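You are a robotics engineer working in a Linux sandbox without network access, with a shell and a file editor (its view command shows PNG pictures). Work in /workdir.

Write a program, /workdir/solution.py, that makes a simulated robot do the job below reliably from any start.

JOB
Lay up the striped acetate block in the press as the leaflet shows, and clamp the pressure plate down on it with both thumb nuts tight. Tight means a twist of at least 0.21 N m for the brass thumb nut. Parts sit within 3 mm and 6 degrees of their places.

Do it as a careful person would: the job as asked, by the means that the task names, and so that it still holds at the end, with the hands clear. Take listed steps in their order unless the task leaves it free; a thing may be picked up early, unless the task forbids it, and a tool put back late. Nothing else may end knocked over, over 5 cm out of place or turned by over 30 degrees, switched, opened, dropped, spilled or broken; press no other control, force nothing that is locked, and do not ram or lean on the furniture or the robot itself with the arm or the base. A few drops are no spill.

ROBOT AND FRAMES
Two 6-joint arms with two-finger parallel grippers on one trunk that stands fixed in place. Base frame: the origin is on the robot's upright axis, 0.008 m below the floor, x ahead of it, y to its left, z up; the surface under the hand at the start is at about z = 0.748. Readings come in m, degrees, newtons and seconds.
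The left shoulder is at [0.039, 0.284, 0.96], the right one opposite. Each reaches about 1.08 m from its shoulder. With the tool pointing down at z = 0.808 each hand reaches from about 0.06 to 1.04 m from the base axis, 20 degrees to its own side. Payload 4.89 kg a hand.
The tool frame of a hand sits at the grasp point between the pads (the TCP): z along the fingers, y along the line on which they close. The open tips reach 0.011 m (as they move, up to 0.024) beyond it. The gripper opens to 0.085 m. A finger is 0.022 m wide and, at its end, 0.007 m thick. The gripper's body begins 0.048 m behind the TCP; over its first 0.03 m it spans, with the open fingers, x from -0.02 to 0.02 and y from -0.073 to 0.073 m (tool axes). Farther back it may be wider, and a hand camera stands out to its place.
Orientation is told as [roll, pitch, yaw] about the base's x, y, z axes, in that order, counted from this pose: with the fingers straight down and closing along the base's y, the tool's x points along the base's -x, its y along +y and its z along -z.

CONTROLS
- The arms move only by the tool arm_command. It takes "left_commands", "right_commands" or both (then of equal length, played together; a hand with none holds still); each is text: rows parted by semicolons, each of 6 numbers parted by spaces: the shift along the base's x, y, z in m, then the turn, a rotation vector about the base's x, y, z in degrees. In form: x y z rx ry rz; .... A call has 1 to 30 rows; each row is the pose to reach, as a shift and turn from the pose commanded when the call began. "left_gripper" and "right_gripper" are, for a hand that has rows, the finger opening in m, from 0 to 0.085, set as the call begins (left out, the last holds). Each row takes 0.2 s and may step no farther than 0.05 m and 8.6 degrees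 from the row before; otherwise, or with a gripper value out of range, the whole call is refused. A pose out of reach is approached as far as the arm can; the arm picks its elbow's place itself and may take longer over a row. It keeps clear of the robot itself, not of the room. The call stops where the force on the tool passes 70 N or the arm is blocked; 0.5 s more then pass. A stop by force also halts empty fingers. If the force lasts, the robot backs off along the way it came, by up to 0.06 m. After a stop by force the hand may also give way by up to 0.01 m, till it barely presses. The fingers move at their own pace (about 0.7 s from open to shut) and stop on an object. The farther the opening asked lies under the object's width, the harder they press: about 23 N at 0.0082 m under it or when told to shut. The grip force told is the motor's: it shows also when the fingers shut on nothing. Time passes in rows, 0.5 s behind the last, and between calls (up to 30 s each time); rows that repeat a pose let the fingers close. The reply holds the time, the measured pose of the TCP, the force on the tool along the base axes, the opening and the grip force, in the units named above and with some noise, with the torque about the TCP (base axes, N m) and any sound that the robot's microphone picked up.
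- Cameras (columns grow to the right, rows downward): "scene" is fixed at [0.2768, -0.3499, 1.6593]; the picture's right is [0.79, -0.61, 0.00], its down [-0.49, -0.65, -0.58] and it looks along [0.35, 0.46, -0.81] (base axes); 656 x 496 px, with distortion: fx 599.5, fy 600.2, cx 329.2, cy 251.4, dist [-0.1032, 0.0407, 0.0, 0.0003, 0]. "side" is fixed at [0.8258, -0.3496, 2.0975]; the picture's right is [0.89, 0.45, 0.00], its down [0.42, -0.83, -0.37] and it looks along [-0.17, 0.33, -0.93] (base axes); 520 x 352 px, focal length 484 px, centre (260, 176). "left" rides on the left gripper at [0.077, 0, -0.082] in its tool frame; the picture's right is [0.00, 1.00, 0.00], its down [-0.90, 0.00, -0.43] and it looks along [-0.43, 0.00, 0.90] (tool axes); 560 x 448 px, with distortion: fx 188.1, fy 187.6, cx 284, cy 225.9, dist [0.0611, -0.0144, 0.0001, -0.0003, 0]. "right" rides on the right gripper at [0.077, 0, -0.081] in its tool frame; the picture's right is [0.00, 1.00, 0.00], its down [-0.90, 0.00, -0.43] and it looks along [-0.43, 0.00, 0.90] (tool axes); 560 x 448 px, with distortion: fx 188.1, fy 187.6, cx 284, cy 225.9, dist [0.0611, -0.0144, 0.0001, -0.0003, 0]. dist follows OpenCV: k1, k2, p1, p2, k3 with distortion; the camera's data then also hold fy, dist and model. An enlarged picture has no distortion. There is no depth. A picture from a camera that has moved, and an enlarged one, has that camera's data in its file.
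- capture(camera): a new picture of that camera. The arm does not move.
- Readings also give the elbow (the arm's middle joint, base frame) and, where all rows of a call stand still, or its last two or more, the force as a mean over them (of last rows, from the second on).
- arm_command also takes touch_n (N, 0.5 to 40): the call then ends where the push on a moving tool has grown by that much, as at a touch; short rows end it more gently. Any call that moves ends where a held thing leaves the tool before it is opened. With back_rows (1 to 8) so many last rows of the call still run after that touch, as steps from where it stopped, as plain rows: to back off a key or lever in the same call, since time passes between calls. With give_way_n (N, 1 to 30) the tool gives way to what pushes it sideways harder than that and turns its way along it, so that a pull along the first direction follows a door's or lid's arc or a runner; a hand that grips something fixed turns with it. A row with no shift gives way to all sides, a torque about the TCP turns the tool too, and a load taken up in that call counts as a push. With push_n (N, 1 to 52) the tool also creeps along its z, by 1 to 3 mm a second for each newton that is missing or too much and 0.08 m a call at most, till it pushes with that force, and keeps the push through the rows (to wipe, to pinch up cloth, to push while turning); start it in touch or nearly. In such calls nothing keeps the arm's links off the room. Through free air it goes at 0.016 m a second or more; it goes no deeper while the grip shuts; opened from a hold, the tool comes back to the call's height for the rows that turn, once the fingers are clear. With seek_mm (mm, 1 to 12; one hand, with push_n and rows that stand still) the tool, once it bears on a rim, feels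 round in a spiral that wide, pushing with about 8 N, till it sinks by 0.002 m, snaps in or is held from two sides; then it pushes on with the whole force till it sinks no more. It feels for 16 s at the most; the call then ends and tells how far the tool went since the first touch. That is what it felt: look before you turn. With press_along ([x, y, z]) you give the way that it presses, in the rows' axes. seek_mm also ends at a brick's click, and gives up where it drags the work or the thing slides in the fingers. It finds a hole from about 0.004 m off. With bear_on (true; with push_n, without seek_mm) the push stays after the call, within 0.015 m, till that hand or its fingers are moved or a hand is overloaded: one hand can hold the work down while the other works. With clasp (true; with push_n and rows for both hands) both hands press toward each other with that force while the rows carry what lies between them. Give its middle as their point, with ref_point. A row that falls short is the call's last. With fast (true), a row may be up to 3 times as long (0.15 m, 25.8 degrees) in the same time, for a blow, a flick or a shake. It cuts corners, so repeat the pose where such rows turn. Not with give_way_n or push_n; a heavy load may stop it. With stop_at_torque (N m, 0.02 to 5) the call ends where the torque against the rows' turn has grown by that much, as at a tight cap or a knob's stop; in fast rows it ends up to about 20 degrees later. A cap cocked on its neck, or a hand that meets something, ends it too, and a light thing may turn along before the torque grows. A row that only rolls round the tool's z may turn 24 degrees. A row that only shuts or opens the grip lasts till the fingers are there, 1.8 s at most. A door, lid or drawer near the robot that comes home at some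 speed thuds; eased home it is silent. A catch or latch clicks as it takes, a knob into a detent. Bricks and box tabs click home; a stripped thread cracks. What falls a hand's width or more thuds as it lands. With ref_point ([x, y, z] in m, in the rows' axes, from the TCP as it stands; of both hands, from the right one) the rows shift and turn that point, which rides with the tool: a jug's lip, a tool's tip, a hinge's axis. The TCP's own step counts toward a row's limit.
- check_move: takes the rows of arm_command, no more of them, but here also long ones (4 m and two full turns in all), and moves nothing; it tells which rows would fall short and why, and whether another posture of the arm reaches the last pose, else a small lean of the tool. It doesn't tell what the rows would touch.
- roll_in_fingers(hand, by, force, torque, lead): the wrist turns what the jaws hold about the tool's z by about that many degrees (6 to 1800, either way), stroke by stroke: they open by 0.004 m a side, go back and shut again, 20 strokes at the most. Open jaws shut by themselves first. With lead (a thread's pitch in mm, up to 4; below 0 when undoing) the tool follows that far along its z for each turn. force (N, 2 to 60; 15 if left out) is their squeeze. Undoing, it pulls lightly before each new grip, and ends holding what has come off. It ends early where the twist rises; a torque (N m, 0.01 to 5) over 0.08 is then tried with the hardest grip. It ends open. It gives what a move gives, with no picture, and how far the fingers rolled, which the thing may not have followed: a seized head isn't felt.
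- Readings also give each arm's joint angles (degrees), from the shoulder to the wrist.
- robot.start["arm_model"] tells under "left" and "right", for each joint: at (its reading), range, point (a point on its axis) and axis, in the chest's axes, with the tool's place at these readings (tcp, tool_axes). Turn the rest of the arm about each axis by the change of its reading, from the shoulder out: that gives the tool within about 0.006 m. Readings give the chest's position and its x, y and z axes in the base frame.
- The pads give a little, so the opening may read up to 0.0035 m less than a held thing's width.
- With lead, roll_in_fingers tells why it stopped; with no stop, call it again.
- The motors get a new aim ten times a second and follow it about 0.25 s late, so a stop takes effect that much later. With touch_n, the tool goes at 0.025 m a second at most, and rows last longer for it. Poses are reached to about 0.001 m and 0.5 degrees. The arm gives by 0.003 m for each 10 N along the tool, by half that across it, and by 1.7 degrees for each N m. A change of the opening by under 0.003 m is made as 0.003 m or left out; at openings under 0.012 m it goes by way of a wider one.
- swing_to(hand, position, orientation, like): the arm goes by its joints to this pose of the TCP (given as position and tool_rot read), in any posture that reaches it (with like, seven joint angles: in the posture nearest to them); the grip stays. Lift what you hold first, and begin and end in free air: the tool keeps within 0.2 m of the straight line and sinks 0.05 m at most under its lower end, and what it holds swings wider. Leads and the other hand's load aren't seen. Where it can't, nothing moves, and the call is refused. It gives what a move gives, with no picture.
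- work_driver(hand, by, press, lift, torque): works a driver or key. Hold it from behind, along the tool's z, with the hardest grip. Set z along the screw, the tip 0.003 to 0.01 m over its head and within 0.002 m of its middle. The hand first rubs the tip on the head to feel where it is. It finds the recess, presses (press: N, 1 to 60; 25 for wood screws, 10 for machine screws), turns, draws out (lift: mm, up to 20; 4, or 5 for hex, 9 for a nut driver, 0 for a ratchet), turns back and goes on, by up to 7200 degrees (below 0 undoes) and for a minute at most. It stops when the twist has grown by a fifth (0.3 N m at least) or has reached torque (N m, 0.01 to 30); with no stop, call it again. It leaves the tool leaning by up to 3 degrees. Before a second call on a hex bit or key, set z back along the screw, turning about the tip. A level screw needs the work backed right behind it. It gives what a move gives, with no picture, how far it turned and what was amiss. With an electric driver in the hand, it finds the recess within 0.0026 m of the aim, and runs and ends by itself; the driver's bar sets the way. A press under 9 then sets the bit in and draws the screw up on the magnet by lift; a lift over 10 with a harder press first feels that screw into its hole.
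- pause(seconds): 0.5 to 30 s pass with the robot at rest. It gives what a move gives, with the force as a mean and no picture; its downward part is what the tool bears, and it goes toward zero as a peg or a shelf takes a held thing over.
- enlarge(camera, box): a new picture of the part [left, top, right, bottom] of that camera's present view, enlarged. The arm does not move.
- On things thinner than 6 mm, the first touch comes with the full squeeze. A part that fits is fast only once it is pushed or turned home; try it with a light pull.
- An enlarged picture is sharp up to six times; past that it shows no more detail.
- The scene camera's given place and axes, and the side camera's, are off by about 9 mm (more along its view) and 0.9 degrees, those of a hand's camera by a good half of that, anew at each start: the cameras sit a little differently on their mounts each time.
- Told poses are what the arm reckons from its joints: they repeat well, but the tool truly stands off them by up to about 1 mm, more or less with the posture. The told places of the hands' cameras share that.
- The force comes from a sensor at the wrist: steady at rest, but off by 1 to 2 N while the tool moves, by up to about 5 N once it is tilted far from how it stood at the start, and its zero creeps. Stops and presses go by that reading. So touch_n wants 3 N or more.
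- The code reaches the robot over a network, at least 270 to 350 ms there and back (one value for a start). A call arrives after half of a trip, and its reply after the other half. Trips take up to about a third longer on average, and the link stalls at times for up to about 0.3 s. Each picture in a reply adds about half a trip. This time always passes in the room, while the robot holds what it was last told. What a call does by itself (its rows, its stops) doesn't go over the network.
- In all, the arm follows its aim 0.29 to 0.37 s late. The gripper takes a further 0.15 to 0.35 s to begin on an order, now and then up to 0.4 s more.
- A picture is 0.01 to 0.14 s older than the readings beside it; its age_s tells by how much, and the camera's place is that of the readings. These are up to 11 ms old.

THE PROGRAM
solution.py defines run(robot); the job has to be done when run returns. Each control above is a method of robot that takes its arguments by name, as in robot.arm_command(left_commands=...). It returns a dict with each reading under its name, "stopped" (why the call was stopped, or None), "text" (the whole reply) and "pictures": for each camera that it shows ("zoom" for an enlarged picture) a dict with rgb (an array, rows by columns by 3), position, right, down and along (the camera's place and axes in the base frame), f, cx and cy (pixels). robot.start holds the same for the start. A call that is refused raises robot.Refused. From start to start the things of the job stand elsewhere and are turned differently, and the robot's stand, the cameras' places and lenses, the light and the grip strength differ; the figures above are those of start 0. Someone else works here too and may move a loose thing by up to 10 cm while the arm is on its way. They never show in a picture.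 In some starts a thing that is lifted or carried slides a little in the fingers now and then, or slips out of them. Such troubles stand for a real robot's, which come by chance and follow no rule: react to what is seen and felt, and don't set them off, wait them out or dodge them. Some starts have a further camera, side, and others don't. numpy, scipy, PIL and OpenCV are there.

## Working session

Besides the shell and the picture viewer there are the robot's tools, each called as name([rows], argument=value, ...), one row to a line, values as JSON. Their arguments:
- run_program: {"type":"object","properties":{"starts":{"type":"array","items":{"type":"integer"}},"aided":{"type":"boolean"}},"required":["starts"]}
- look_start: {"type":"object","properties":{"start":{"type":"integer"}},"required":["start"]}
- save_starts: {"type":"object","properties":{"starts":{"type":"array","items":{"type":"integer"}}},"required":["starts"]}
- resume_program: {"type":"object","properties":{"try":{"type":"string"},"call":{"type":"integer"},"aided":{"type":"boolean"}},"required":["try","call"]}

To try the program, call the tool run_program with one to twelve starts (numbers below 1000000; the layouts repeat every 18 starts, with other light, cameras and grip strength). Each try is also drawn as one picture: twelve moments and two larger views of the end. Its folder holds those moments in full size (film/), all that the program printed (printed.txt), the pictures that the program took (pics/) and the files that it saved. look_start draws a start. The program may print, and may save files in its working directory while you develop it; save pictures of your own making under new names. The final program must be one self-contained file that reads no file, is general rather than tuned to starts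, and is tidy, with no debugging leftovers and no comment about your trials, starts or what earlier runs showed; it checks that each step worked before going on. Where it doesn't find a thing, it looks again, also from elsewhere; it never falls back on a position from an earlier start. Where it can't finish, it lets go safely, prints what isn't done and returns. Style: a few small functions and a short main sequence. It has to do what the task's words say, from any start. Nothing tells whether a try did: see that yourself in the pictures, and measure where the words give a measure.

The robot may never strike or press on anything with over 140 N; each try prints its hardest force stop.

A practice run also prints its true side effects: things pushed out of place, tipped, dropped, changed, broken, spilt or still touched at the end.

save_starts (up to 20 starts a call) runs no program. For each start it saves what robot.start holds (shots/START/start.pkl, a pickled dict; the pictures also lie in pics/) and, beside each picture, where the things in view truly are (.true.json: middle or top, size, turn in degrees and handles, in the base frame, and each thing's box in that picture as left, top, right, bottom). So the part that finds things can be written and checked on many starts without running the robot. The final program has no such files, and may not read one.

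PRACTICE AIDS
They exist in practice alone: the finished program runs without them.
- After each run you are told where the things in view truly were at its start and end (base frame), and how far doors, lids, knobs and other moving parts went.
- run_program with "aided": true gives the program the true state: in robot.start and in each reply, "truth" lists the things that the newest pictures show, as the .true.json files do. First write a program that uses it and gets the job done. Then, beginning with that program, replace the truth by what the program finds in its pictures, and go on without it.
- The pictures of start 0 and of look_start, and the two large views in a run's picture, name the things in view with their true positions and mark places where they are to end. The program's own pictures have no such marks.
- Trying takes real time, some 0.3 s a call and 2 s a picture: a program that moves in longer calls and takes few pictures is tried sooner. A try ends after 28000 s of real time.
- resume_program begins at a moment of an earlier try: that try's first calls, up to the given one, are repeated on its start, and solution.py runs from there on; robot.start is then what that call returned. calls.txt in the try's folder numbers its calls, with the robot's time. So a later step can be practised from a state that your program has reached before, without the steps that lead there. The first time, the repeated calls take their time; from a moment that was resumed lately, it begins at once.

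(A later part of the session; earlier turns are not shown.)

run_program(starts=[224,225,226,227,228,229])

```text
start 224: the program ran to its end; ended at 1613 s after 741 calls; force stops 0; side effects: none; picture: runs/051_start224/film.png
truly, at the start (base frame, m): acetate press middle [0.652, 0.057, 0.776], turned 153.0 degrees; black acetate bar middle [0.603, -0.28, 0.763], turned -91.0 degrees; cream acetate bar middle [0.591, 0.32, 0.763], turned -89.0 degrees; brown acetate bar middle [0.683, -0.278, 0.763], turned -87.0 degrees; orange acetate bar middle [0.67, 0.368, 0.763], turned -91.0 degrees; teal acetate bar middle [0.589, 0.412, 0.763], turned -89.0 degrees; red acetate bar middle [0.607, -0.187, 0.763], turned 104.0 degrees; yellow acetate bar middle [0.584, 0.246, 0.763], turned -101.0 degrees; red acetate bar middle [0.59, 0.366, 0.763], turned -89.0 degrees; teal acetate bar middle [0.67, -0.159, 0.763], turned 61.0 degrees; orange acetate bar middle [0.702, 0.274, 0.763], turned 145.0 degrees; brown acetate bar middle [0.678, 0.176, 0.758], turned -101.0 degrees; cream acetate bar middle [0.586, -0.155, 0.763], turned -94.0 degrees; black acetate bar middle [0.697, -0.201, 0.763], turned -100.0 degrees; pressure plate middle [0.756, 0.324, 0.768], turned -89.0 degrees; brass thumb nut middle [0.766, -0.176, 0.762], turned -89.0 degrees
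truly, at the end (base frame, m): acetate press middle [0.651, 0.056, 0.776], turned 153.0 degrees; black acetate bar middle [0.718, 0.022, 0.772], turned 153.0 degrees; cream acetate bar middle [0.598, 0.085, 0.772], turned -27.0 degrees; brown acetate bar middle [0.697, 0.033, 0.772], turned -27.0 degrees; orange acetate bar middle [0.619, 0.073, 0.772], turned 153.0 degrees; teal acetate bar middle [0.675, 0.044, 0.772], turned -27.0 degrees; red acetate bar middle [0.64, 0.062, 0.772], turned 153.0 degrees; yellow acetate bar middle [0.652, 0.056, 0.772], turned 153.0 degrees; red acetate bar middle [0.665, 0.049, 0.772], turned -27.0 degrees; teal acetate bar middle [0.63, 0.067, 0.772], turned -27.0 degrees; orange acetate bar middle [0.685, 0.039, 0.772], turned 153.0 degrees; brown acetate bar middle [0.608, 0.078, 0.772], turned 153.0 degrees; cream acetate bar middle [0.708, 0.028, 0.772], turned -27.0 degrees; black acetate bar middle [0.586, 0.09, 0.772], turned 153.0 degrees; pressure plate middle [0.652, 0.056, 0.785], turned -27.0 degrees; brass thumb nut middle [0.74, 0.01, 0.796], turned 125.0 degrees
Mishap: the fingers missed the thumb nut.
Mishap: the right arm did not arrive (stopped in row 4 (right hand): the held thing left the tool; the commanded pose is now the measured one).
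The block is laid up and clamped; the nuts bore 0.32 and 0.31 N m.

start 225: the program ran to its end; ended at 1274 s after 640 calls; force stops 0; side effects: none; picture: runs/051_start225/film.png
truly, at the start (base frame, m): acetate press middle [0.823, 0.193, 0.765], turned 19.0 degrees; black acetate bar middle [0.771, -0.137, 0.752], turned -85.0 degrees; cream acetate bar middle [0.71, 0.456, 0.752], turned 48.0 degrees; brown acetate bar middle [0.85, -0.127, 0.752], turned -81.0 degrees; orange acetate bar middle [0.776, 0.508, 0.752], turned -88.0 degrees; teal acetate bar middle [0.692, 0.548, 0.752], turned -86.0 degrees; red acetate bar middle [0.732, 0.019, 0.752], turned 118.0 degrees; yellow acetate bar middle [0.789, 0.361, 0.752], turned 125.0 degrees; red acetate bar middle [0.696, 0.502, 0.752], turned -86.0 degrees; teal acetate bar middle [0.85, 0.09, 0.747], turned 25.0 degrees; orange acetate bar middle [0.719, 0.392, 0.752], turned -23.0 degrees; brown acetate bar middle [0.803, 0.469, 0.752], turned -78.0 degrees; cream acetate bar middle [0.804, -0.072, 0.752], turned 47.0 degrees; black acetate bar middle [0.876, -0.073, 0.752], turned 41.0 degrees; pressure plate middle [0.864, 0.468, 0.757], turned -86.0 degrees; brass thumb nut middle [0.922, -0.018, 0.75], turned -83.0 degrees
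truly, at the end (base frame, m): acetate press middle [0.824, 0.193, 0.765], turned 19.0 degrees; black acetate bar middle [0.894, 0.218, 0.761], turned 19.0 degrees; cream acetate bar middle [0.766, 0.173, 0.761], turned 19.0 degrees; brown acetate bar middle [0.872, 0.209, 0.761], turned 19.0 degrees; orange acetate bar middle [0.859, 0.205, 0.761], turned 19.0 degrees; teal acetate bar middle [0.8, 0.185, 0.761], turned 19.0 degrees; red acetate bar middle [0.811, 0.189, 0.761], turned -161.0 degrees; yellow acetate bar middle [0.824, 0.193, 0.761], turned -161.0 degrees; red acetate bar middle [0.838, 0.197, 0.761], turned 19.0 degrees; teal acetate bar middle [0.849, 0.201, 0.761], turned 19.0 degrees; orange acetate bar middle [0.789, 0.181, 0.761], turned 19.0 degrees; brown acetate bar middle [0.777, 0.177, 0.761], turned 19.0 degrees; cream acetate bar middle [0.883, 0.213, 0.761], turned 19.0 degrees; black acetate bar middle [0.754, 0.169, 0.761], turned 19.0 degrees; pressure plate middle [0.823, 0.192, 0.774], turned 19.0 degrees; brass thumb nut middle [0.918, 0.226, 0.785], turned -122.0 degrees
The block is laid up and clamped; the nuts bore 0.31 and 0.33 N m.

start 226: the program ran to its end; ended at 1164 s after 626 calls; force stops 0; side effects: none; picture: runs/051_start226/film.png
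truly, at the start (base frame, m): acetate press middle [0.632, 0.042, 0.764], turned 23.0 degrees; black acetate bar middle [0.587, -0.282, 0.751], turned -97.0 degrees; cream acetate bar middle [0.669, 0.312, 0.751], turned -69.0 degrees; brown acetate bar middle [0.667, -0.29, 0.751], turned -93.0 degrees; orange acetate bar middle [0.727, 0.358, 0.751], turned -98.0 degrees; teal acetate bar middle [0.652, 0.412, 0.751], turned -96.0 degrees; red acetate bar middle [0.696, -0.141, 0.751], turned -85.0 degrees; yellow acetate bar middle [0.688, 0.221, 0.751], turned -36.0 degrees; red acetate bar middle [0.648, 0.366, 0.751], turned -96.0 degrees; teal acetate bar middle [0.678, -0.17, 0.751], turned -93.0 degrees; orange acetate bar middle [0.736, 0.155, 0.746], turned 78.0 degrees; brown acetate bar middle [0.639, 0.274, 0.751], turned -96.0 degrees; cream acetate bar middle [0.573, -0.186, 0.751], turned -37.0 degrees; black acetate bar middle [0.683, -0.239, 0.751], turned 9.0 degrees; pressure plate middle [0.807, 0.304, 0.756], turned -96.0 degrees; brass thumb nut middle [0.761, -0.198, 0.749], turned -95.0 degrees
truly, at the end (base frame, m): acetate press middle [0.632, 0.042, 0.764], turned 23.0 degrees; black acetate bar middle [0.701, 0.072, 0.76], turned -157.0 degrees; cream acetate bar middle [0.69, 0.067, 0.76], turned 23.0 degrees; brown acetate bar middle [0.679, 0.062, 0.76], turned -157.0 degrees; orange acetate bar middle [0.667, 0.057, 0.759], turned -157.0 degrees; teal acetate bar middle [0.656, 0.053, 0.759], turned -157.0 degrees; red acetate bar middle [0.62, 0.037, 0.759], turned 23.0 degrees; yellow acetate bar middle [0.633, 0.043, 0.759], turned 23.0 degrees; red acetate bar middle [0.645, 0.049, 0.759], turned -157.0 degrees; teal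 acetate bar middle [0.609, 0.033, 0.759], turned -157.0 degrees; orange acetate bar middle [0.598, 0.028, 0.759], turned 23.0 degrees; brown acetate bar middle [0.587, 0.023, 0.759], turned -157.0 degrees; cream acetate bar middle [0.576, 0.018, 0.759], turned 24.0 degrees; black acetate bar middle [0.564, 0.013, 0.759], turned 23.0 degrees; pressure plate middle [0.632, 0.042, 0.772], turned -157.0 degrees; brass thumb nut middle [0.724, 0.082, 0.784], turned -42.0 degrees
The block is laid up and clamped; the nuts bore 0.32 and 0.33 N m.

start 227: the program ran to its end; ended at 1355 s after 647 calls; force stops 0; side effects: none; picture: runs/051_start227/film.png
truly, at the start (base frame, m): acetate press middle [0.655, 0.163, 0.757], turned -114.0 degrees; black acetate bar middle [0.664, -0.165, 0.744], turned -89.0 degrees; cream acetate bar middle [0.711, 0.424, 0.744], turned 49.0 degrees; brown acetate bar middle [0.744, -0.161, 0.744], turned -85.0 degrees; orange acetate bar middle [0.708, 0.489, 0.744], turned -90.0 degrees; teal acetate bar middle [0.626, 0.532, 0.744], turned -88.0 degrees; red acetate bar middle [0.78, 0.001, 0.744], turned 76.0 degrees; yellow acetate bar middle [0.695, 0.348, 0.744], turned -106.0 degrees; red acetate bar middle [0.628, 0.486, 0.744], turned -88.0 degrees; teal acetate bar middle [0.704, -0.01, 0.744], turned 150.0 degrees; orange acetate bar middle [0.778, 0.296, 0.739], turned 45.0 degrees; brown acetate bar middle [0.632, 0.352, 0.744], turned -137.0 degrees; cream acetate bar middle [0.662, -0.105, 0.744], turned -85.0 degrees; black acetate bar middle [0.626, -0.046, 0.744], turned 17.0 degrees; pressure plate middle [0.794, 0.446, 0.749], turned -88.0 degrees; brass thumb nut middle [0.824,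 -0.057, 0.743], turned -87.0 degrees
truly, at the end (base frame, m): acetate press middle [0.655, 0.163, 0.757], turned -114.0 degrees; black acetate bar middle [0.685, 0.232, 0.753], turned 66.0 degrees; cream acetate bar middle [0.681, 0.221, 0.753], turned 66.0 degrees; brown acetate bar middle [0.676, 0.21, 0.753], turned 66.0 degrees; orange acetate bar middle [0.67, 0.198, 0.753], turned -114.0 degrees; teal acetate bar middle [0.645, 0.141, 0.753], turned 66.0 degrees; red acetate bar middle [0.649, 0.151, 0.753], turned 66.0 degrees; yellow acetate bar middle [0.655, 0.164, 0.753], turned -114.0 degrees; red acetate bar middle [0.661, 0.177, 0.753], turned 66.0 degrees; teal acetate bar middle [0.666, 0.187, 0.753], turned -114.0 degrees; orange acetate bar middle [0.641, 0.13, 0.753], turned 66.0 degrees; brown acetate bar middle [0.635, 0.118, 0.753], turned -114.0 degrees; cream acetate bar middle [0.63, 0.107, 0.753], turned 66.0 degrees; black acetate bar middle [0.625, 0.095, 0.753], turned 66.0 degrees; pressure plate middle [0.655, 0.163, 0.766], turned 66.0 degrees; brass thumb nut middle [0.615, 0.072, 0.778], turned 47.0 degrees
The block is laid up and clamped; the nuts bore 0.32 and 0.31 N m.

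start 228: the program ran to its end; ended at 1241 s after 653 calls; force stops 0; side effects: none; picture: runs/051_start228/film.png
truly, at the start (base frame, m): acetate press middle [0.784, 0.155, 0.769], turned 10.0 degrees; black acetate bar middle [0.779, -0.214, 0.756], turned -88.0 degrees; cream acetate bar middle [0.746, 0.39, 0.756], turned -87.0 degrees; brown acetate bar middle [0.859, -0.209, 0.756], turned -84.0 degrees; orange acetate bar middle [0.823, 0.441, 0.756], turned -89.0 degrees; teal acetate bar middle [0.741, 0.482, 0.756], turned -87.0 degrees; red acetate bar middle [0.812, -0.043, 0.756], turned 109.0 degrees; yellow acetate bar middle [0.819, 0.306, 0.756], turned -75.0 degrees; red acetate bar middle [0.744, 0.436, 0.756], turned -87.0 degrees; teal acetate bar middle [0.871, -0.105, 0.756], turned 71.0 degrees; orange acetate bar middle [0.831, 0.387, 0.756], turned 68.0 degrees; brown acetate bar middle [0.749, 0.344, 0.756], turned -87.0 degrees; cream acetate bar middle [0.736, 0.022, 0.751], turned -112.0 degrees; black acetate bar middle [0.855, -0.149, 0.756], turned -88.0 degrees; pressure plate middle [0.911, 0.4, 0.761], turned -87.0 degrees; brass thumb nut middle [0.938, -0.103, 0.754], turned -86.0 degrees
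truly, at the end (base frame, m): acetate press middle [0.784, 0.156, 0.769], turned 9.0 degrees; black acetate bar middle [0.858, 0.168, 0.765], turned 9.0 degrees; cream acetate bar middle [0.846, 0.166, 0.765], turned 9.0 degrees; brown acetate bar middle [0.735, 0.148, 0.765], turned 9.0 degrees; orange acetate bar middle [0.748, 0.149, 0.765], turned 9.0 degrees; teal acetate bar middle [0.76, 0.152, 0.765], turned 9.0 degrees; red acetate bar middle [0.771, 0.153, 0.765], turned -171.0 degrees; yellow acetate bar middle [0.785, 0.156, 0.765], turned 9.0 degrees; red acetate bar middle [0.799, 0.158, 0.765], turned 9.0 degrees; teal acetate bar middle [0.81, 0.16, 0.765], turned 9.0 degrees; orange acetate bar middle [0.821, 0.162, 0.765], turned 9.0 degrees; brown acetate bar middle [0.834, 0.164, 0.765], turned 9.0 degrees; cream acetate bar middle [0.724, 0.146, 0.765], turned -170.0 degrees; black acetate bar middle [0.711, 0.144, 0.765], turned 9.0 degrees; pressure plate middle [0.784, 0.155, 0.778], turned 10.0 degrees; brass thumb nut middle [0.882, 0.172, 0.789], turned -142.0 degrees
The block is laid up and clamped; the nuts bore 0.26 and 0.43 N m.

start 229: the program ran to its end; ended at 1277 s after 641 calls; force stops 0; side effects: none; picture: runs/051_start229/film.png
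truly, at the start (base frame, m): acetate press middle [0.791, 0.154, 0.771], turned -27.0 degrees; black acetate bar middle [0.775, -0.191, 0.758], turned -91.0 degrees; cream acetate bar middle [0.829, 0.32, 0.758], turned -36.0 degrees; brown acetate bar middle [0.855, -0.19, 0.758], turned -87.0 degrees; orange acetate bar middle [0.843, 0.456, 0.758], turned -91.0 degrees; teal acetate bar middle [0.763, 0.501, 0.758], turned -89.0 degrees; red acetate bar middle [0.773, -0.071, 0.758], turned -87.0 degrees; yellow acetate bar middle [0.751, 0.414, 0.758], turned 100.0 degrees; red acetate bar middle [0.763, 0.455, 0.758], turned -89.0 degrees; teal acetate bar middle [0.812, -0.041, 0.758], turned 85.0 degrees; orange acetate bar middle [0.885, 0.344, 0.758], turned 178.0 degrees; brown acetate bar middle [0.751, 0.318, 0.758], turned -24.0 degrees; cream acetate bar middle [0.753, -0.121, 0.758], turned -51.0 degrees; black acetate bar middle [0.854, -0.13, 0.758], turned -91.0 degrees; pressure plate middle [0.929, 0.412, 0.763], turned -89.0 degrees; brass thumb nut middle [0.938, -0.088, 0.757], turned -89.0 degrees
truly, at the end (base frame, m): acetate press middle [0.79, 0.154, 0.771], turned -26.0 degrees; black acetate bar middle [0.858, 0.121, 0.767], turned 154.0 degrees; cream acetate bar middle [0.736, 0.181, 0.767], turned -26.0 degrees; brown acetate bar middle [0.747, 0.176, 0.767], turned -26.0 degrees; orange acetate bar middle [0.758, 0.17, 0.767], turned 154.0 degrees; teal acetate bar middle [0.814, 0.142, 0.767], turned -26.0 degrees; red acetate bar middle [0.804, 0.147, 0.767], turned -26.0 degrees; yellow acetate bar middle [0.791, 0.153, 0.767], turned 154.0 degrees; red acetate bar middle [0.779, 0.159, 0.767], turned -26.0 degrees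; teal acetate bar middle [0.768, 0.164, 0.767], turned -26.0 degrees; orange acetate bar middle [0.824, 0.136, 0.767], turned 154.0 degrees; brown acetate bar middle [0.836, 0.131, 0.767], turned -26.0 degrees; cream acetate bar middle [0.847, 0.126, 0.767], turned -26.0 degrees; black acetate bar middle [0.723, 0.187, 0.767], turned 154.0 degrees; pressure plate middle [0.79, 0.154, 0.78], turned -26.0 degrees; brass thumb nut middle [0.88, 0.109, 0.792], turned -177.0 degrees
The block is laid up and clamped; the nuts bore 0.32 and 0.39 N m.
```

```bash
cd /workdir; cmp solution.py final_051.py
```

```text
(no output)
```

run_program(starts=[230,231,232,233,234,235])

```text
start 230: the program ran to its end; ended at 1405 s after 697 calls; force stops 0; side effects: none; picture: runs/052_start230/film.png
truly, at the start (base frame, m): acetate press middle [0.682, 0.034, 0.762], turned 158.0 degrees; black acetate bar middle [0.59, -0.265, 0.749], turned -96.0 degrees; cream acetate bar middle [0.707, 0.245, 0.749], turned -42.0 degrees; brown acetate bar middle [0.67, -0.27, 0.749], turned -92.0 degrees; orange acetate bar middle [0.712, 0.374, 0.749], turned -96.0 degrees; teal acetate bar middle [0.635, 0.426, 0.749], turned -94.0 degrees; red acetate bar middle [0.727, -0.139, 0.749], turned -1.0 degrees; yellow acetate bar middle [0.745, 0.164, 0.744], turned 151.0 degrees; red acetate bar middle [0.632, 0.38, 0.749], turned -94.0 degrees; teal acetate bar middle [0.652, -0.191, 0.749], turned -82.0 degrees; orange acetate bar middle [0.716, 0.328, 0.749], turned 85.0 degrees; brown acetate bar middle [0.655, 0.246, 0.749], turned -2.0 degrees; cream acetate bar middle [0.605, -0.072, 0.744], turned 81.0 degrees; black acetate bar middle [0.601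, -0.171, 0.749], turned 172.0 degrees; pressure plate middle [0.794, 0.323, 0.754], turned -94.0 degrees; brass thumb nut middle [0.761, -0.176, 0.748], turned -94.0 degrees
truly, at the end (base frame, m): acetate press middle [0.682, 0.034, 0.762], turned 158.0 degrees; black acetate bar middle [0.752, 0.006, 0.758], turned 158.0 degrees; cream acetate bar middle [0.74, 0.01, 0.758], turned -22.0 degrees; brown acetate bar middle [0.636, 0.051, 0.758], turned 158.0 degrees; orange acetate bar middle [0.648, 0.047, 0.758], turned 158.0 degrees; teal acetate bar middle [0.707, 0.024, 0.758], turned 158.0 degrees; red acetate bar middle [0.696, 0.028, 0.758], turned -22.0 degrees; yellow acetate bar middle [0.683, 0.034, 0.758], turned 158.0 degrees; red acetate bar middle [0.67, 0.038, 0.758], turned 158.0 degrees; teal acetate bar middle [0.659, 0.042, 0.758], turned -22.0 degrees; orange acetate bar middle [0.717, 0.02, 0.758], turned -22.0 degrees; brown acetate bar middle [0.73, 0.015, 0.758], turned -22.0 degrees; cream acetate bar middle [0.625, 0.056, 0.758], turned -22.0 degrees; black acetate bar middle [0.614, 0.061, 0.758], turned 158.0 degrees; pressure plate middle [0.682, 0.034, 0.771], turned 158.0 degrees; brass thumb nut middle [0.589, 0.07, 0.782], turned -169.0 degrees
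Mishap: the cream bar is not where it should be.
Mishap: the fingers missed the red bar.
The block is laid up and clamped; the nuts bore 0.29 and 0.28 N m.

start 231: the program ran to its end; ended at 1298 s after 672 calls; force stops 0; side effects: none; picture: runs/052_start231/film.png
truly, at the start (base frame, m): acetate press middle [0.801, 0.144, 0.757], turned -145.0 degrees; black acetate bar middle [0.777, -0.187, 0.744], turned -86.0 degrees; cream acetate bar middle [0.712, 0.4, 0.744], turned -82.0 degrees; brown acetate bar middle [0.856, -0.179, 0.744], turned -82.0 degrees; orange acetate bar middle [0.785, 0.457, 0.744], turned -84.0 degrees; teal acetate bar middle [0.699, 0.491, 0.744], turned -82.0 degrees; red acetate bar middle [0.748, -0.03, 0.744], turned -111.0 degrees; yellow acetate bar middle [0.754, 0.312, 0.744], turned 1.0 degrees; red acetate bar middle [0.706, 0.446, 0.744], turned -82.0 degrees; teal acetate bar middle [0.816, -0.025, 0.744], turned -103.0 degrees; orange acetate bar middle [0.828, 0.411, 0.744], turned -174.0 degrees; brown acetate bar middle [0.779, 0.409, 0.744], turned -84.0 degrees; cream acetate bar middle [0.751, -0.126, 0.744], turned 44.0 degrees; black acetate bar middle [0.85, -0.119, 0.744], turned -86.0 degrees; pressure plate middle [0.875, 0.423, 0.749], turned -82.0 degrees; brass thumb nut middle [0.931, -0.071, 0.743], turned -84.0 degrees
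truly, at the end (base frame, m): acetate press middle [0.801, 0.144, 0.757], turned -145.0 degrees; black acetate bar middle [0.741, 0.101, 0.753], turned 35.0 degrees; cream acetate bar middle [0.751, 0.109, 0.753], turned 35.0 degrees; brown acetate bar middle [0.843, 0.173, 0.753], turned 35.0 degrees; orange acetate bar middle [0.832, 0.165, 0.753], turned 35.0 degrees; teal acetate bar middle [0.823, 0.159, 0.753], turned 35.0 degrees; red acetate bar middle [0.79, 0.136, 0.753], turned -145.0 degrees; yellow acetate bar middle [0.802, 0.144, 0.753], turned 35.0 degrees; red acetate bar middle [0.813, 0.152, 0.753], turned 35.0 degrees; teal acetate bar middle [0.781, 0.13, 0.753], turned -145.0 degrees; orange acetate bar middle [0.771, 0.123, 0.753], turned -145.0 degrees; brown acetate bar middle [0.761, 0.116, 0.753], turned 35.0 degrees; cream acetate bar middle [0.853, 0.18, 0.753], turned 35.0 degrees; black acetate bar middle [0.863, 0.187, 0.753], turned 35.0 degrees; pressure plate middle [0.801, 0.144, 0.766], turned 35.0 degrees; brass thumb nut middle [0.883, 0.201, 0.778], turned 127.0 degrees
The block is laid up and clamped; the nuts bore 0.30 and 0.29 N m.

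start 232: the program ran to its end; ended at 1606 s after 738 calls; force stops 0; side effects: none; picture: runs/052_start232/film.png
truly, at the start (base frame, m): acetate press middle [0.699, 0.202, 0.776], turned -10.0 degrees; black acetate bar middle [0.619, -0.192, 0.763], turned -90.0 degrees; cream acetate bar middle [0.655, 0.323, 0.763], turned 176.0 degrees; brown acetate bar middle [0.699, -0.189, 0.763], turned -86.0 degrees; orange acetate bar middle [0.673, 0.462, 0.763], turned -90.0 degrees; teal acetate bar middle [0.591, 0.505, 0.763], turned -88.0 degrees; red acetate bar middle [0.718, 0.032, 0.758], turned -76.0 degrees; yellow acetate bar middle [0.66, 0.399, 0.763], turned -149.0 degrees; red acetate bar middle [0.593, 0.459, 0.763], turned -88.0 degrees; teal acetate bar middle [0.667, -0.082, 0.763], turned 21.0 degrees; orange acetate bar middle [0.593, 0.422, 0.763], turned -98.0 degrees; brown acetate bar middle [0.594, 0.381, 0.763], turned 83.0 degrees; cream acetate bar middle [0.617, -0.132, 0.763], turned -86.0 degrees; black acetate bar middle [0.57, 0.035, 0.758], turned 26.0 degrees; pressure plate middle [0.759, 0.419, 0.768], turned -88.0 degrees; brass thumb nut middle [0.78, -0.086, 0.761], turned -88.0 degrees
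truly, at the end (base frame, m): acetate press middle [0.699, 0.202, 0.776], turned -10.0 degrees; black acetate bar middle [0.773, 0.189, 0.772], turned -10.0 degrees; cream acetate bar middle [0.761, 0.191, 0.772], turned 170.0 degrees; brown acetate bar middle [0.749, 0.194, 0.772], turned -10.0 degrees; orange acetate bar middle [0.736, 0.195, 0.772], turned 170.0 degrees; teal acetate bar middle [0.675, 0.206, 0.772], turned -10.0 degrees; red acetate bar middle [0.686, 0.205, 0.772], turned -10.0 degrees; yellow acetate bar middle [0.7, 0.202, 0.772], turned 170.0 degrees; red acetate bar middle [0.714, 0.199, 0.772], turned -10.0 degrees; teal acetate bar middle [0.725, 0.197, 0.772], turned -10.0 degrees; orange acetate bar middle [0.663, 0.208, 0.772], turned -10.0 degrees; brown acetate bar middle [0.651, 0.211, 0.772], turned -10.0 degrees; cream acetate bar middle [0.639, 0.212, 0.772], turned -10.0 degrees; black acetate bar middle [0.627, 0.215, 0.772], turned -10.0 degrees; pressure plate middle [0.699, 0.202, 0.784], turned -9.0 degrees; brass thumb nut middle [0.6, 0.219, 0.796], turned -127.0 degrees
Mishap: the fingers missed the orange bar.
Mishap: the left arm did not arrive (stopped in row 4 (left hand): the held thing left the tool; the commanded pose is now the measured one).
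The block is laid up and clamped; the nuts bore 0.25 and 0.28 N m.

start 233: the program ran to its end; ended at 1510 s after 683 calls; force stops 0; side effects: none; picture: runs/052_start233/film.png
truly, at the start (base frame, m): acetate press middle [0.759, 0.063, 0.758], turned 171.0 degrees; black acetate bar middle [0.723, -0.23, 0.745], turned -92.0 degrees; cream acetate bar middle [0.814, 0.312, 0.745], turned -103.0 degrees; brown acetate bar middle [0.803, -0.231, 0.745], turned -88.0 degrees; orange acetate bar middle [0.805, 0.417, 0.745], turned -94.0 degrees; teal acetate bar middle [0.727, 0.466, 0.745], turned -92.0 degrees; red acetate bar middle [0.723, -0.11, 0.745], turned -88.0 degrees; yellow acetate bar middle [0.72, 0.282, 0.745], turned -94.0 degrees; red acetate bar middle [0.725, 0.42, 0.745], turned -92.0 degrees; teal acetate bar middle [0.749, -0.067, 0.745], turned 105.0 degrees; orange acetate bar middle [0.809, 0.261, 0.745], turned 100.0 degrees; brown acetate bar middle [0.722, 0.328, 0.745], turned -92.0 degrees; cream acetate bar middle [0.723, -0.17, 0.745], turned -88.0 degrees; black acetate bar middle [0.856, -0.078, 0.745], turned 94.0 degrees; pressure plate middle [0.889, 0.368, 0.75], turned -92.0 degrees; brass thumb nut middle [0.888, -0.131, 0.744], turned -90.0 degrees
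truly, at the end (base frame, m): acetate press middle [0.759, 0.063, 0.758], turned 171.0 degrees; black acetate bar middle [0.833, 0.051, 0.754], turned 171.0 degrees; cream acetate bar middle [0.698, 0.072, 0.754], turned 171.0 degrees; brown acetate bar middle [0.71, 0.071, 0.754], turned -9.0 degrees; orange acetate bar middle [0.796, 0.056, 0.754], turned 171.0 degrees; teal acetate bar middle [0.785, 0.059, 0.754], turned 171.0 degrees; red acetate bar middle [0.746, 0.065, 0.754], turned -9.0 degrees; yellow acetate bar middle [0.76, 0.062, 0.754], turned -9.0 degrees; red acetate bar middle [0.773, 0.06, 0.754], turned 171.0 degrees; teal acetate bar middle [0.735, 0.067, 0.754], turned 171.0 degrees; orange acetate bar middle [0.723, 0.069, 0.754], turned 171.0 degrees; brown acetate bar middle [0.809, 0.055, 0.754], turned 171.0 degrees; cream acetate bar middle [0.821, 0.053, 0.754], turned -9.0 degrees; black acetate bar middle [0.686, 0.075, 0.754], turned 171.0 degrees; pressure plate middle [0.759, 0.063, 0.767], turned 171.0 degrees; brass thumb nut middle [0.857, 0.047, 0.779], turned 148.0 degrees
Mishap: the fingers missed the yellow bar.
The block is laid up and clamped; the nuts bore 0.29 and 0.34 N m.

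start 234: the program ran to its end; ended at 1105 s after 599 calls; force stops 0; side effects: none; picture: runs/052_start234/film.png
truly, at the start (base frame, m): acetate press middle [0.618, 0.16, 0.775], turned 168.0 degrees; black acetate bar middle [0.623, -0.159, 0.762], turned -88.0 degrees; cream acetate bar middle [0.658, 0.456, 0.762], turned -117.0 degrees; brown acetate bar middle [0.703, -0.152, 0.762], turned -84.0 degrees; orange acetate bar middle [0.652, 0.492, 0.762], turned -88.0 degrees; teal acetate bar middle [0.569, 0.531, 0.762], turned -86.0 degrees; red acetate bar middle [0.606, -0.008, 0.762], turned -94.0 degrees; yellow acetate bar middle [0.583, 0.348, 0.762], turned -88.0 degrees; red acetate bar middle [0.572, 0.485, 0.762], turned -86.0 degrees; teal acetate bar middle [0.731, -0.009, 0.762], turned -152.0 degrees; orange acetate bar middle [0.7, 0.373, 0.762], turned 177.0 degrees; brown acetate bar middle [0.701, 0.281, 0.757], turned -157.0 degrees; cream acetate bar middle [0.673, -0.051, 0.762], turned -177.0 degrees; black acetate bar middle [0.6, -0.061, 0.762], turned 68.0 degrees; pressure plate middle [0.74, 0.452, 0.767], turned -86.0 degrees; brass thumb nut middle [0.779, -0.046, 0.761], turned -86.0 degrees
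truly, at the end (base frame, m): acetate press middle [0.618, 0.16, 0.775], turned 168.0 degrees; black acetate bar middle [0.691, 0.144, 0.771], turned -12.0 degrees; cream acetate bar middle [0.679, 0.146, 0.771], turned 168.0 degrees; brown acetate bar middle [0.668, 0.149, 0.771], turned -12.0 degrees; orange acetate bar middle [0.582, 0.167, 0.771], turned -12.0 degrees; teal acetate bar middle [0.644, 0.154, 0.771], turned -12.0 degrees; red acetate bar middle [0.605, 0.162, 0.771], turned 168.0 degrees; yellow acetate bar middle [0.619, 0.159, 0.771], turned -12.0 degrees; red acetate bar middle [0.632, 0.156, 0.771], turned -12.0 degrees; teal acetate bar middle [0.594, 0.165, 0.771], turned 168.0 degrees; orange acetate bar middle [0.655, 0.151, 0.771], turned 168.0 degrees; brown acetate bar middle [0.57, 0.169, 0.771], turned 168.0 degrees; cream acetate bar middle [0.558, 0.173, 0.771], turned 168.0 degrees; black acetate bar middle [0.545, 0.176, 0.771], turned -12.0 degrees; pressure plate middle [0.618, 0.159, 0.784], turned -12.0 degrees; brass thumb nut middle [0.52, 0.181, 0.796], turned -27.0 degrees
The block is laid up and clamped; the nuts bore 0.31 and 0.37 N m.

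start 235: the program ran to its end; ended at 1611 s after 744 calls; force stops 0; side effects: none; picture: runs/052_start235/film.png
truly, at the start (base frame, m): acetate press middle [0.798, 0.086, 0.769], turned -153.0 degrees; black acetate bar middle [0.738, -0.221, 0.756], turned -90.0 degrees; cream acetate bar middle [0.742, 0.375, 0.756], turned 3.0 degrees; brown acetate bar middle [0.818, -0.219, 0.756], turned -86.0 degrees; orange acetate bar middle [0.796, 0.417, 0.756], turned -93.0 degrees; teal acetate bar middle [0.716, 0.464, 0.756], turned -91.0 degrees; red acetate bar middle [0.725, -0.063, 0.756], turned 46.0 degrees; yellow acetate bar middle [0.714, 0.28, 0.756], turned -93.0 degrees; red acetate bar middle [0.716, 0.418, 0.756], turned -91.0 degrees; teal acetate bar middle [0.806, -0.057, 0.756], turned -115.0 degrees; orange acetate bar middle [0.795, 0.29, 0.756], turned 162.0 degrees; brown acetate bar middle [0.715, 0.326, 0.756], turned -91.0 degrees; cream acetate bar middle [0.736, -0.161, 0.756], turned -86.0 degrees; black acetate bar middle [0.833, -0.12, 0.756], turned -153.0 degrees; pressure plate middle [0.88, 0.37, 0.761], turned -91.0 degrees; brass thumb nut middle [0.9, -0.116, 0.754], turned -88.0 degrees
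truly, at the end (base frame, m): acetate press middle [0.799, 0.086, 0.769], turned -154.0 degrees; black acetate bar middle [0.733, 0.054, 0.764], turned -154.0 degrees; cream acetate bar middle [0.744, 0.059, 0.764], turned 26.0 degrees; brown acetate bar middle [0.844, 0.108, 0.765], turned 26.0 degrees; orange acetate bar middle [0.766, 0.07, 0.764], turned -154.0 degrees; teal acetate bar middle [0.822, 0.097, 0.765], turned -154.0 degrees; red acetate bar middle [0.787, 0.08, 0.764], turned 26.0 degrees; yellow acetate bar middle [0.8, 0.086, 0.764], turned -154.0 degrees; red acetate bar middle [0.812, 0.092, 0.764], turned 26.0 degrees; teal acetate bar middle [0.776, 0.075, 0.764], turned -154.0 degrees; orange acetate bar middle [0.833, 0.103, 0.765], turned -154.0 degrees; brown acetate bar middle [0.754, 0.064, 0.764], turned -154.0 degrees; cream acetate bar middle [0.855, 0.113, 0.765], turned 26.0 degrees; black acetate bar middle [0.866, 0.118, 0.765], turned -154.0 degrees; pressure plate middle [0.798, 0.086, 0.777], turned -154.0 degrees; brass thumb nut middle [0.709, 0.042, 0.789], turned -79.0 degrees
Mishap: the left arm did not arrive (stopped in row 5 (left hand): the held thing left the tool; the commanded pose is now the measured one).
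Mishap: the left arm did not arrive (stopped in row 2 (left hand): the held thing left the tool; the commanded pose is now the measured one).
The block is laid up and clamped; the nuts bore 0.31 and 0.33 N m.
```

```bash
cd /workdir && cmp solution.py final_051.py && echo same && wc -l solution.py && ls runs | tail -15 && ls runs/052_start235
```

```text
same
936 solution.py
049_start222
049_start223
050_start220
051_start224
051_start225
051_start226
051_start227
051_start228
051_start229
052_start230
052_start231
052_start232
052_start233
052_start234
052_start235
calls.txt
film
film.png
pics
printed.txt
solution.py
```

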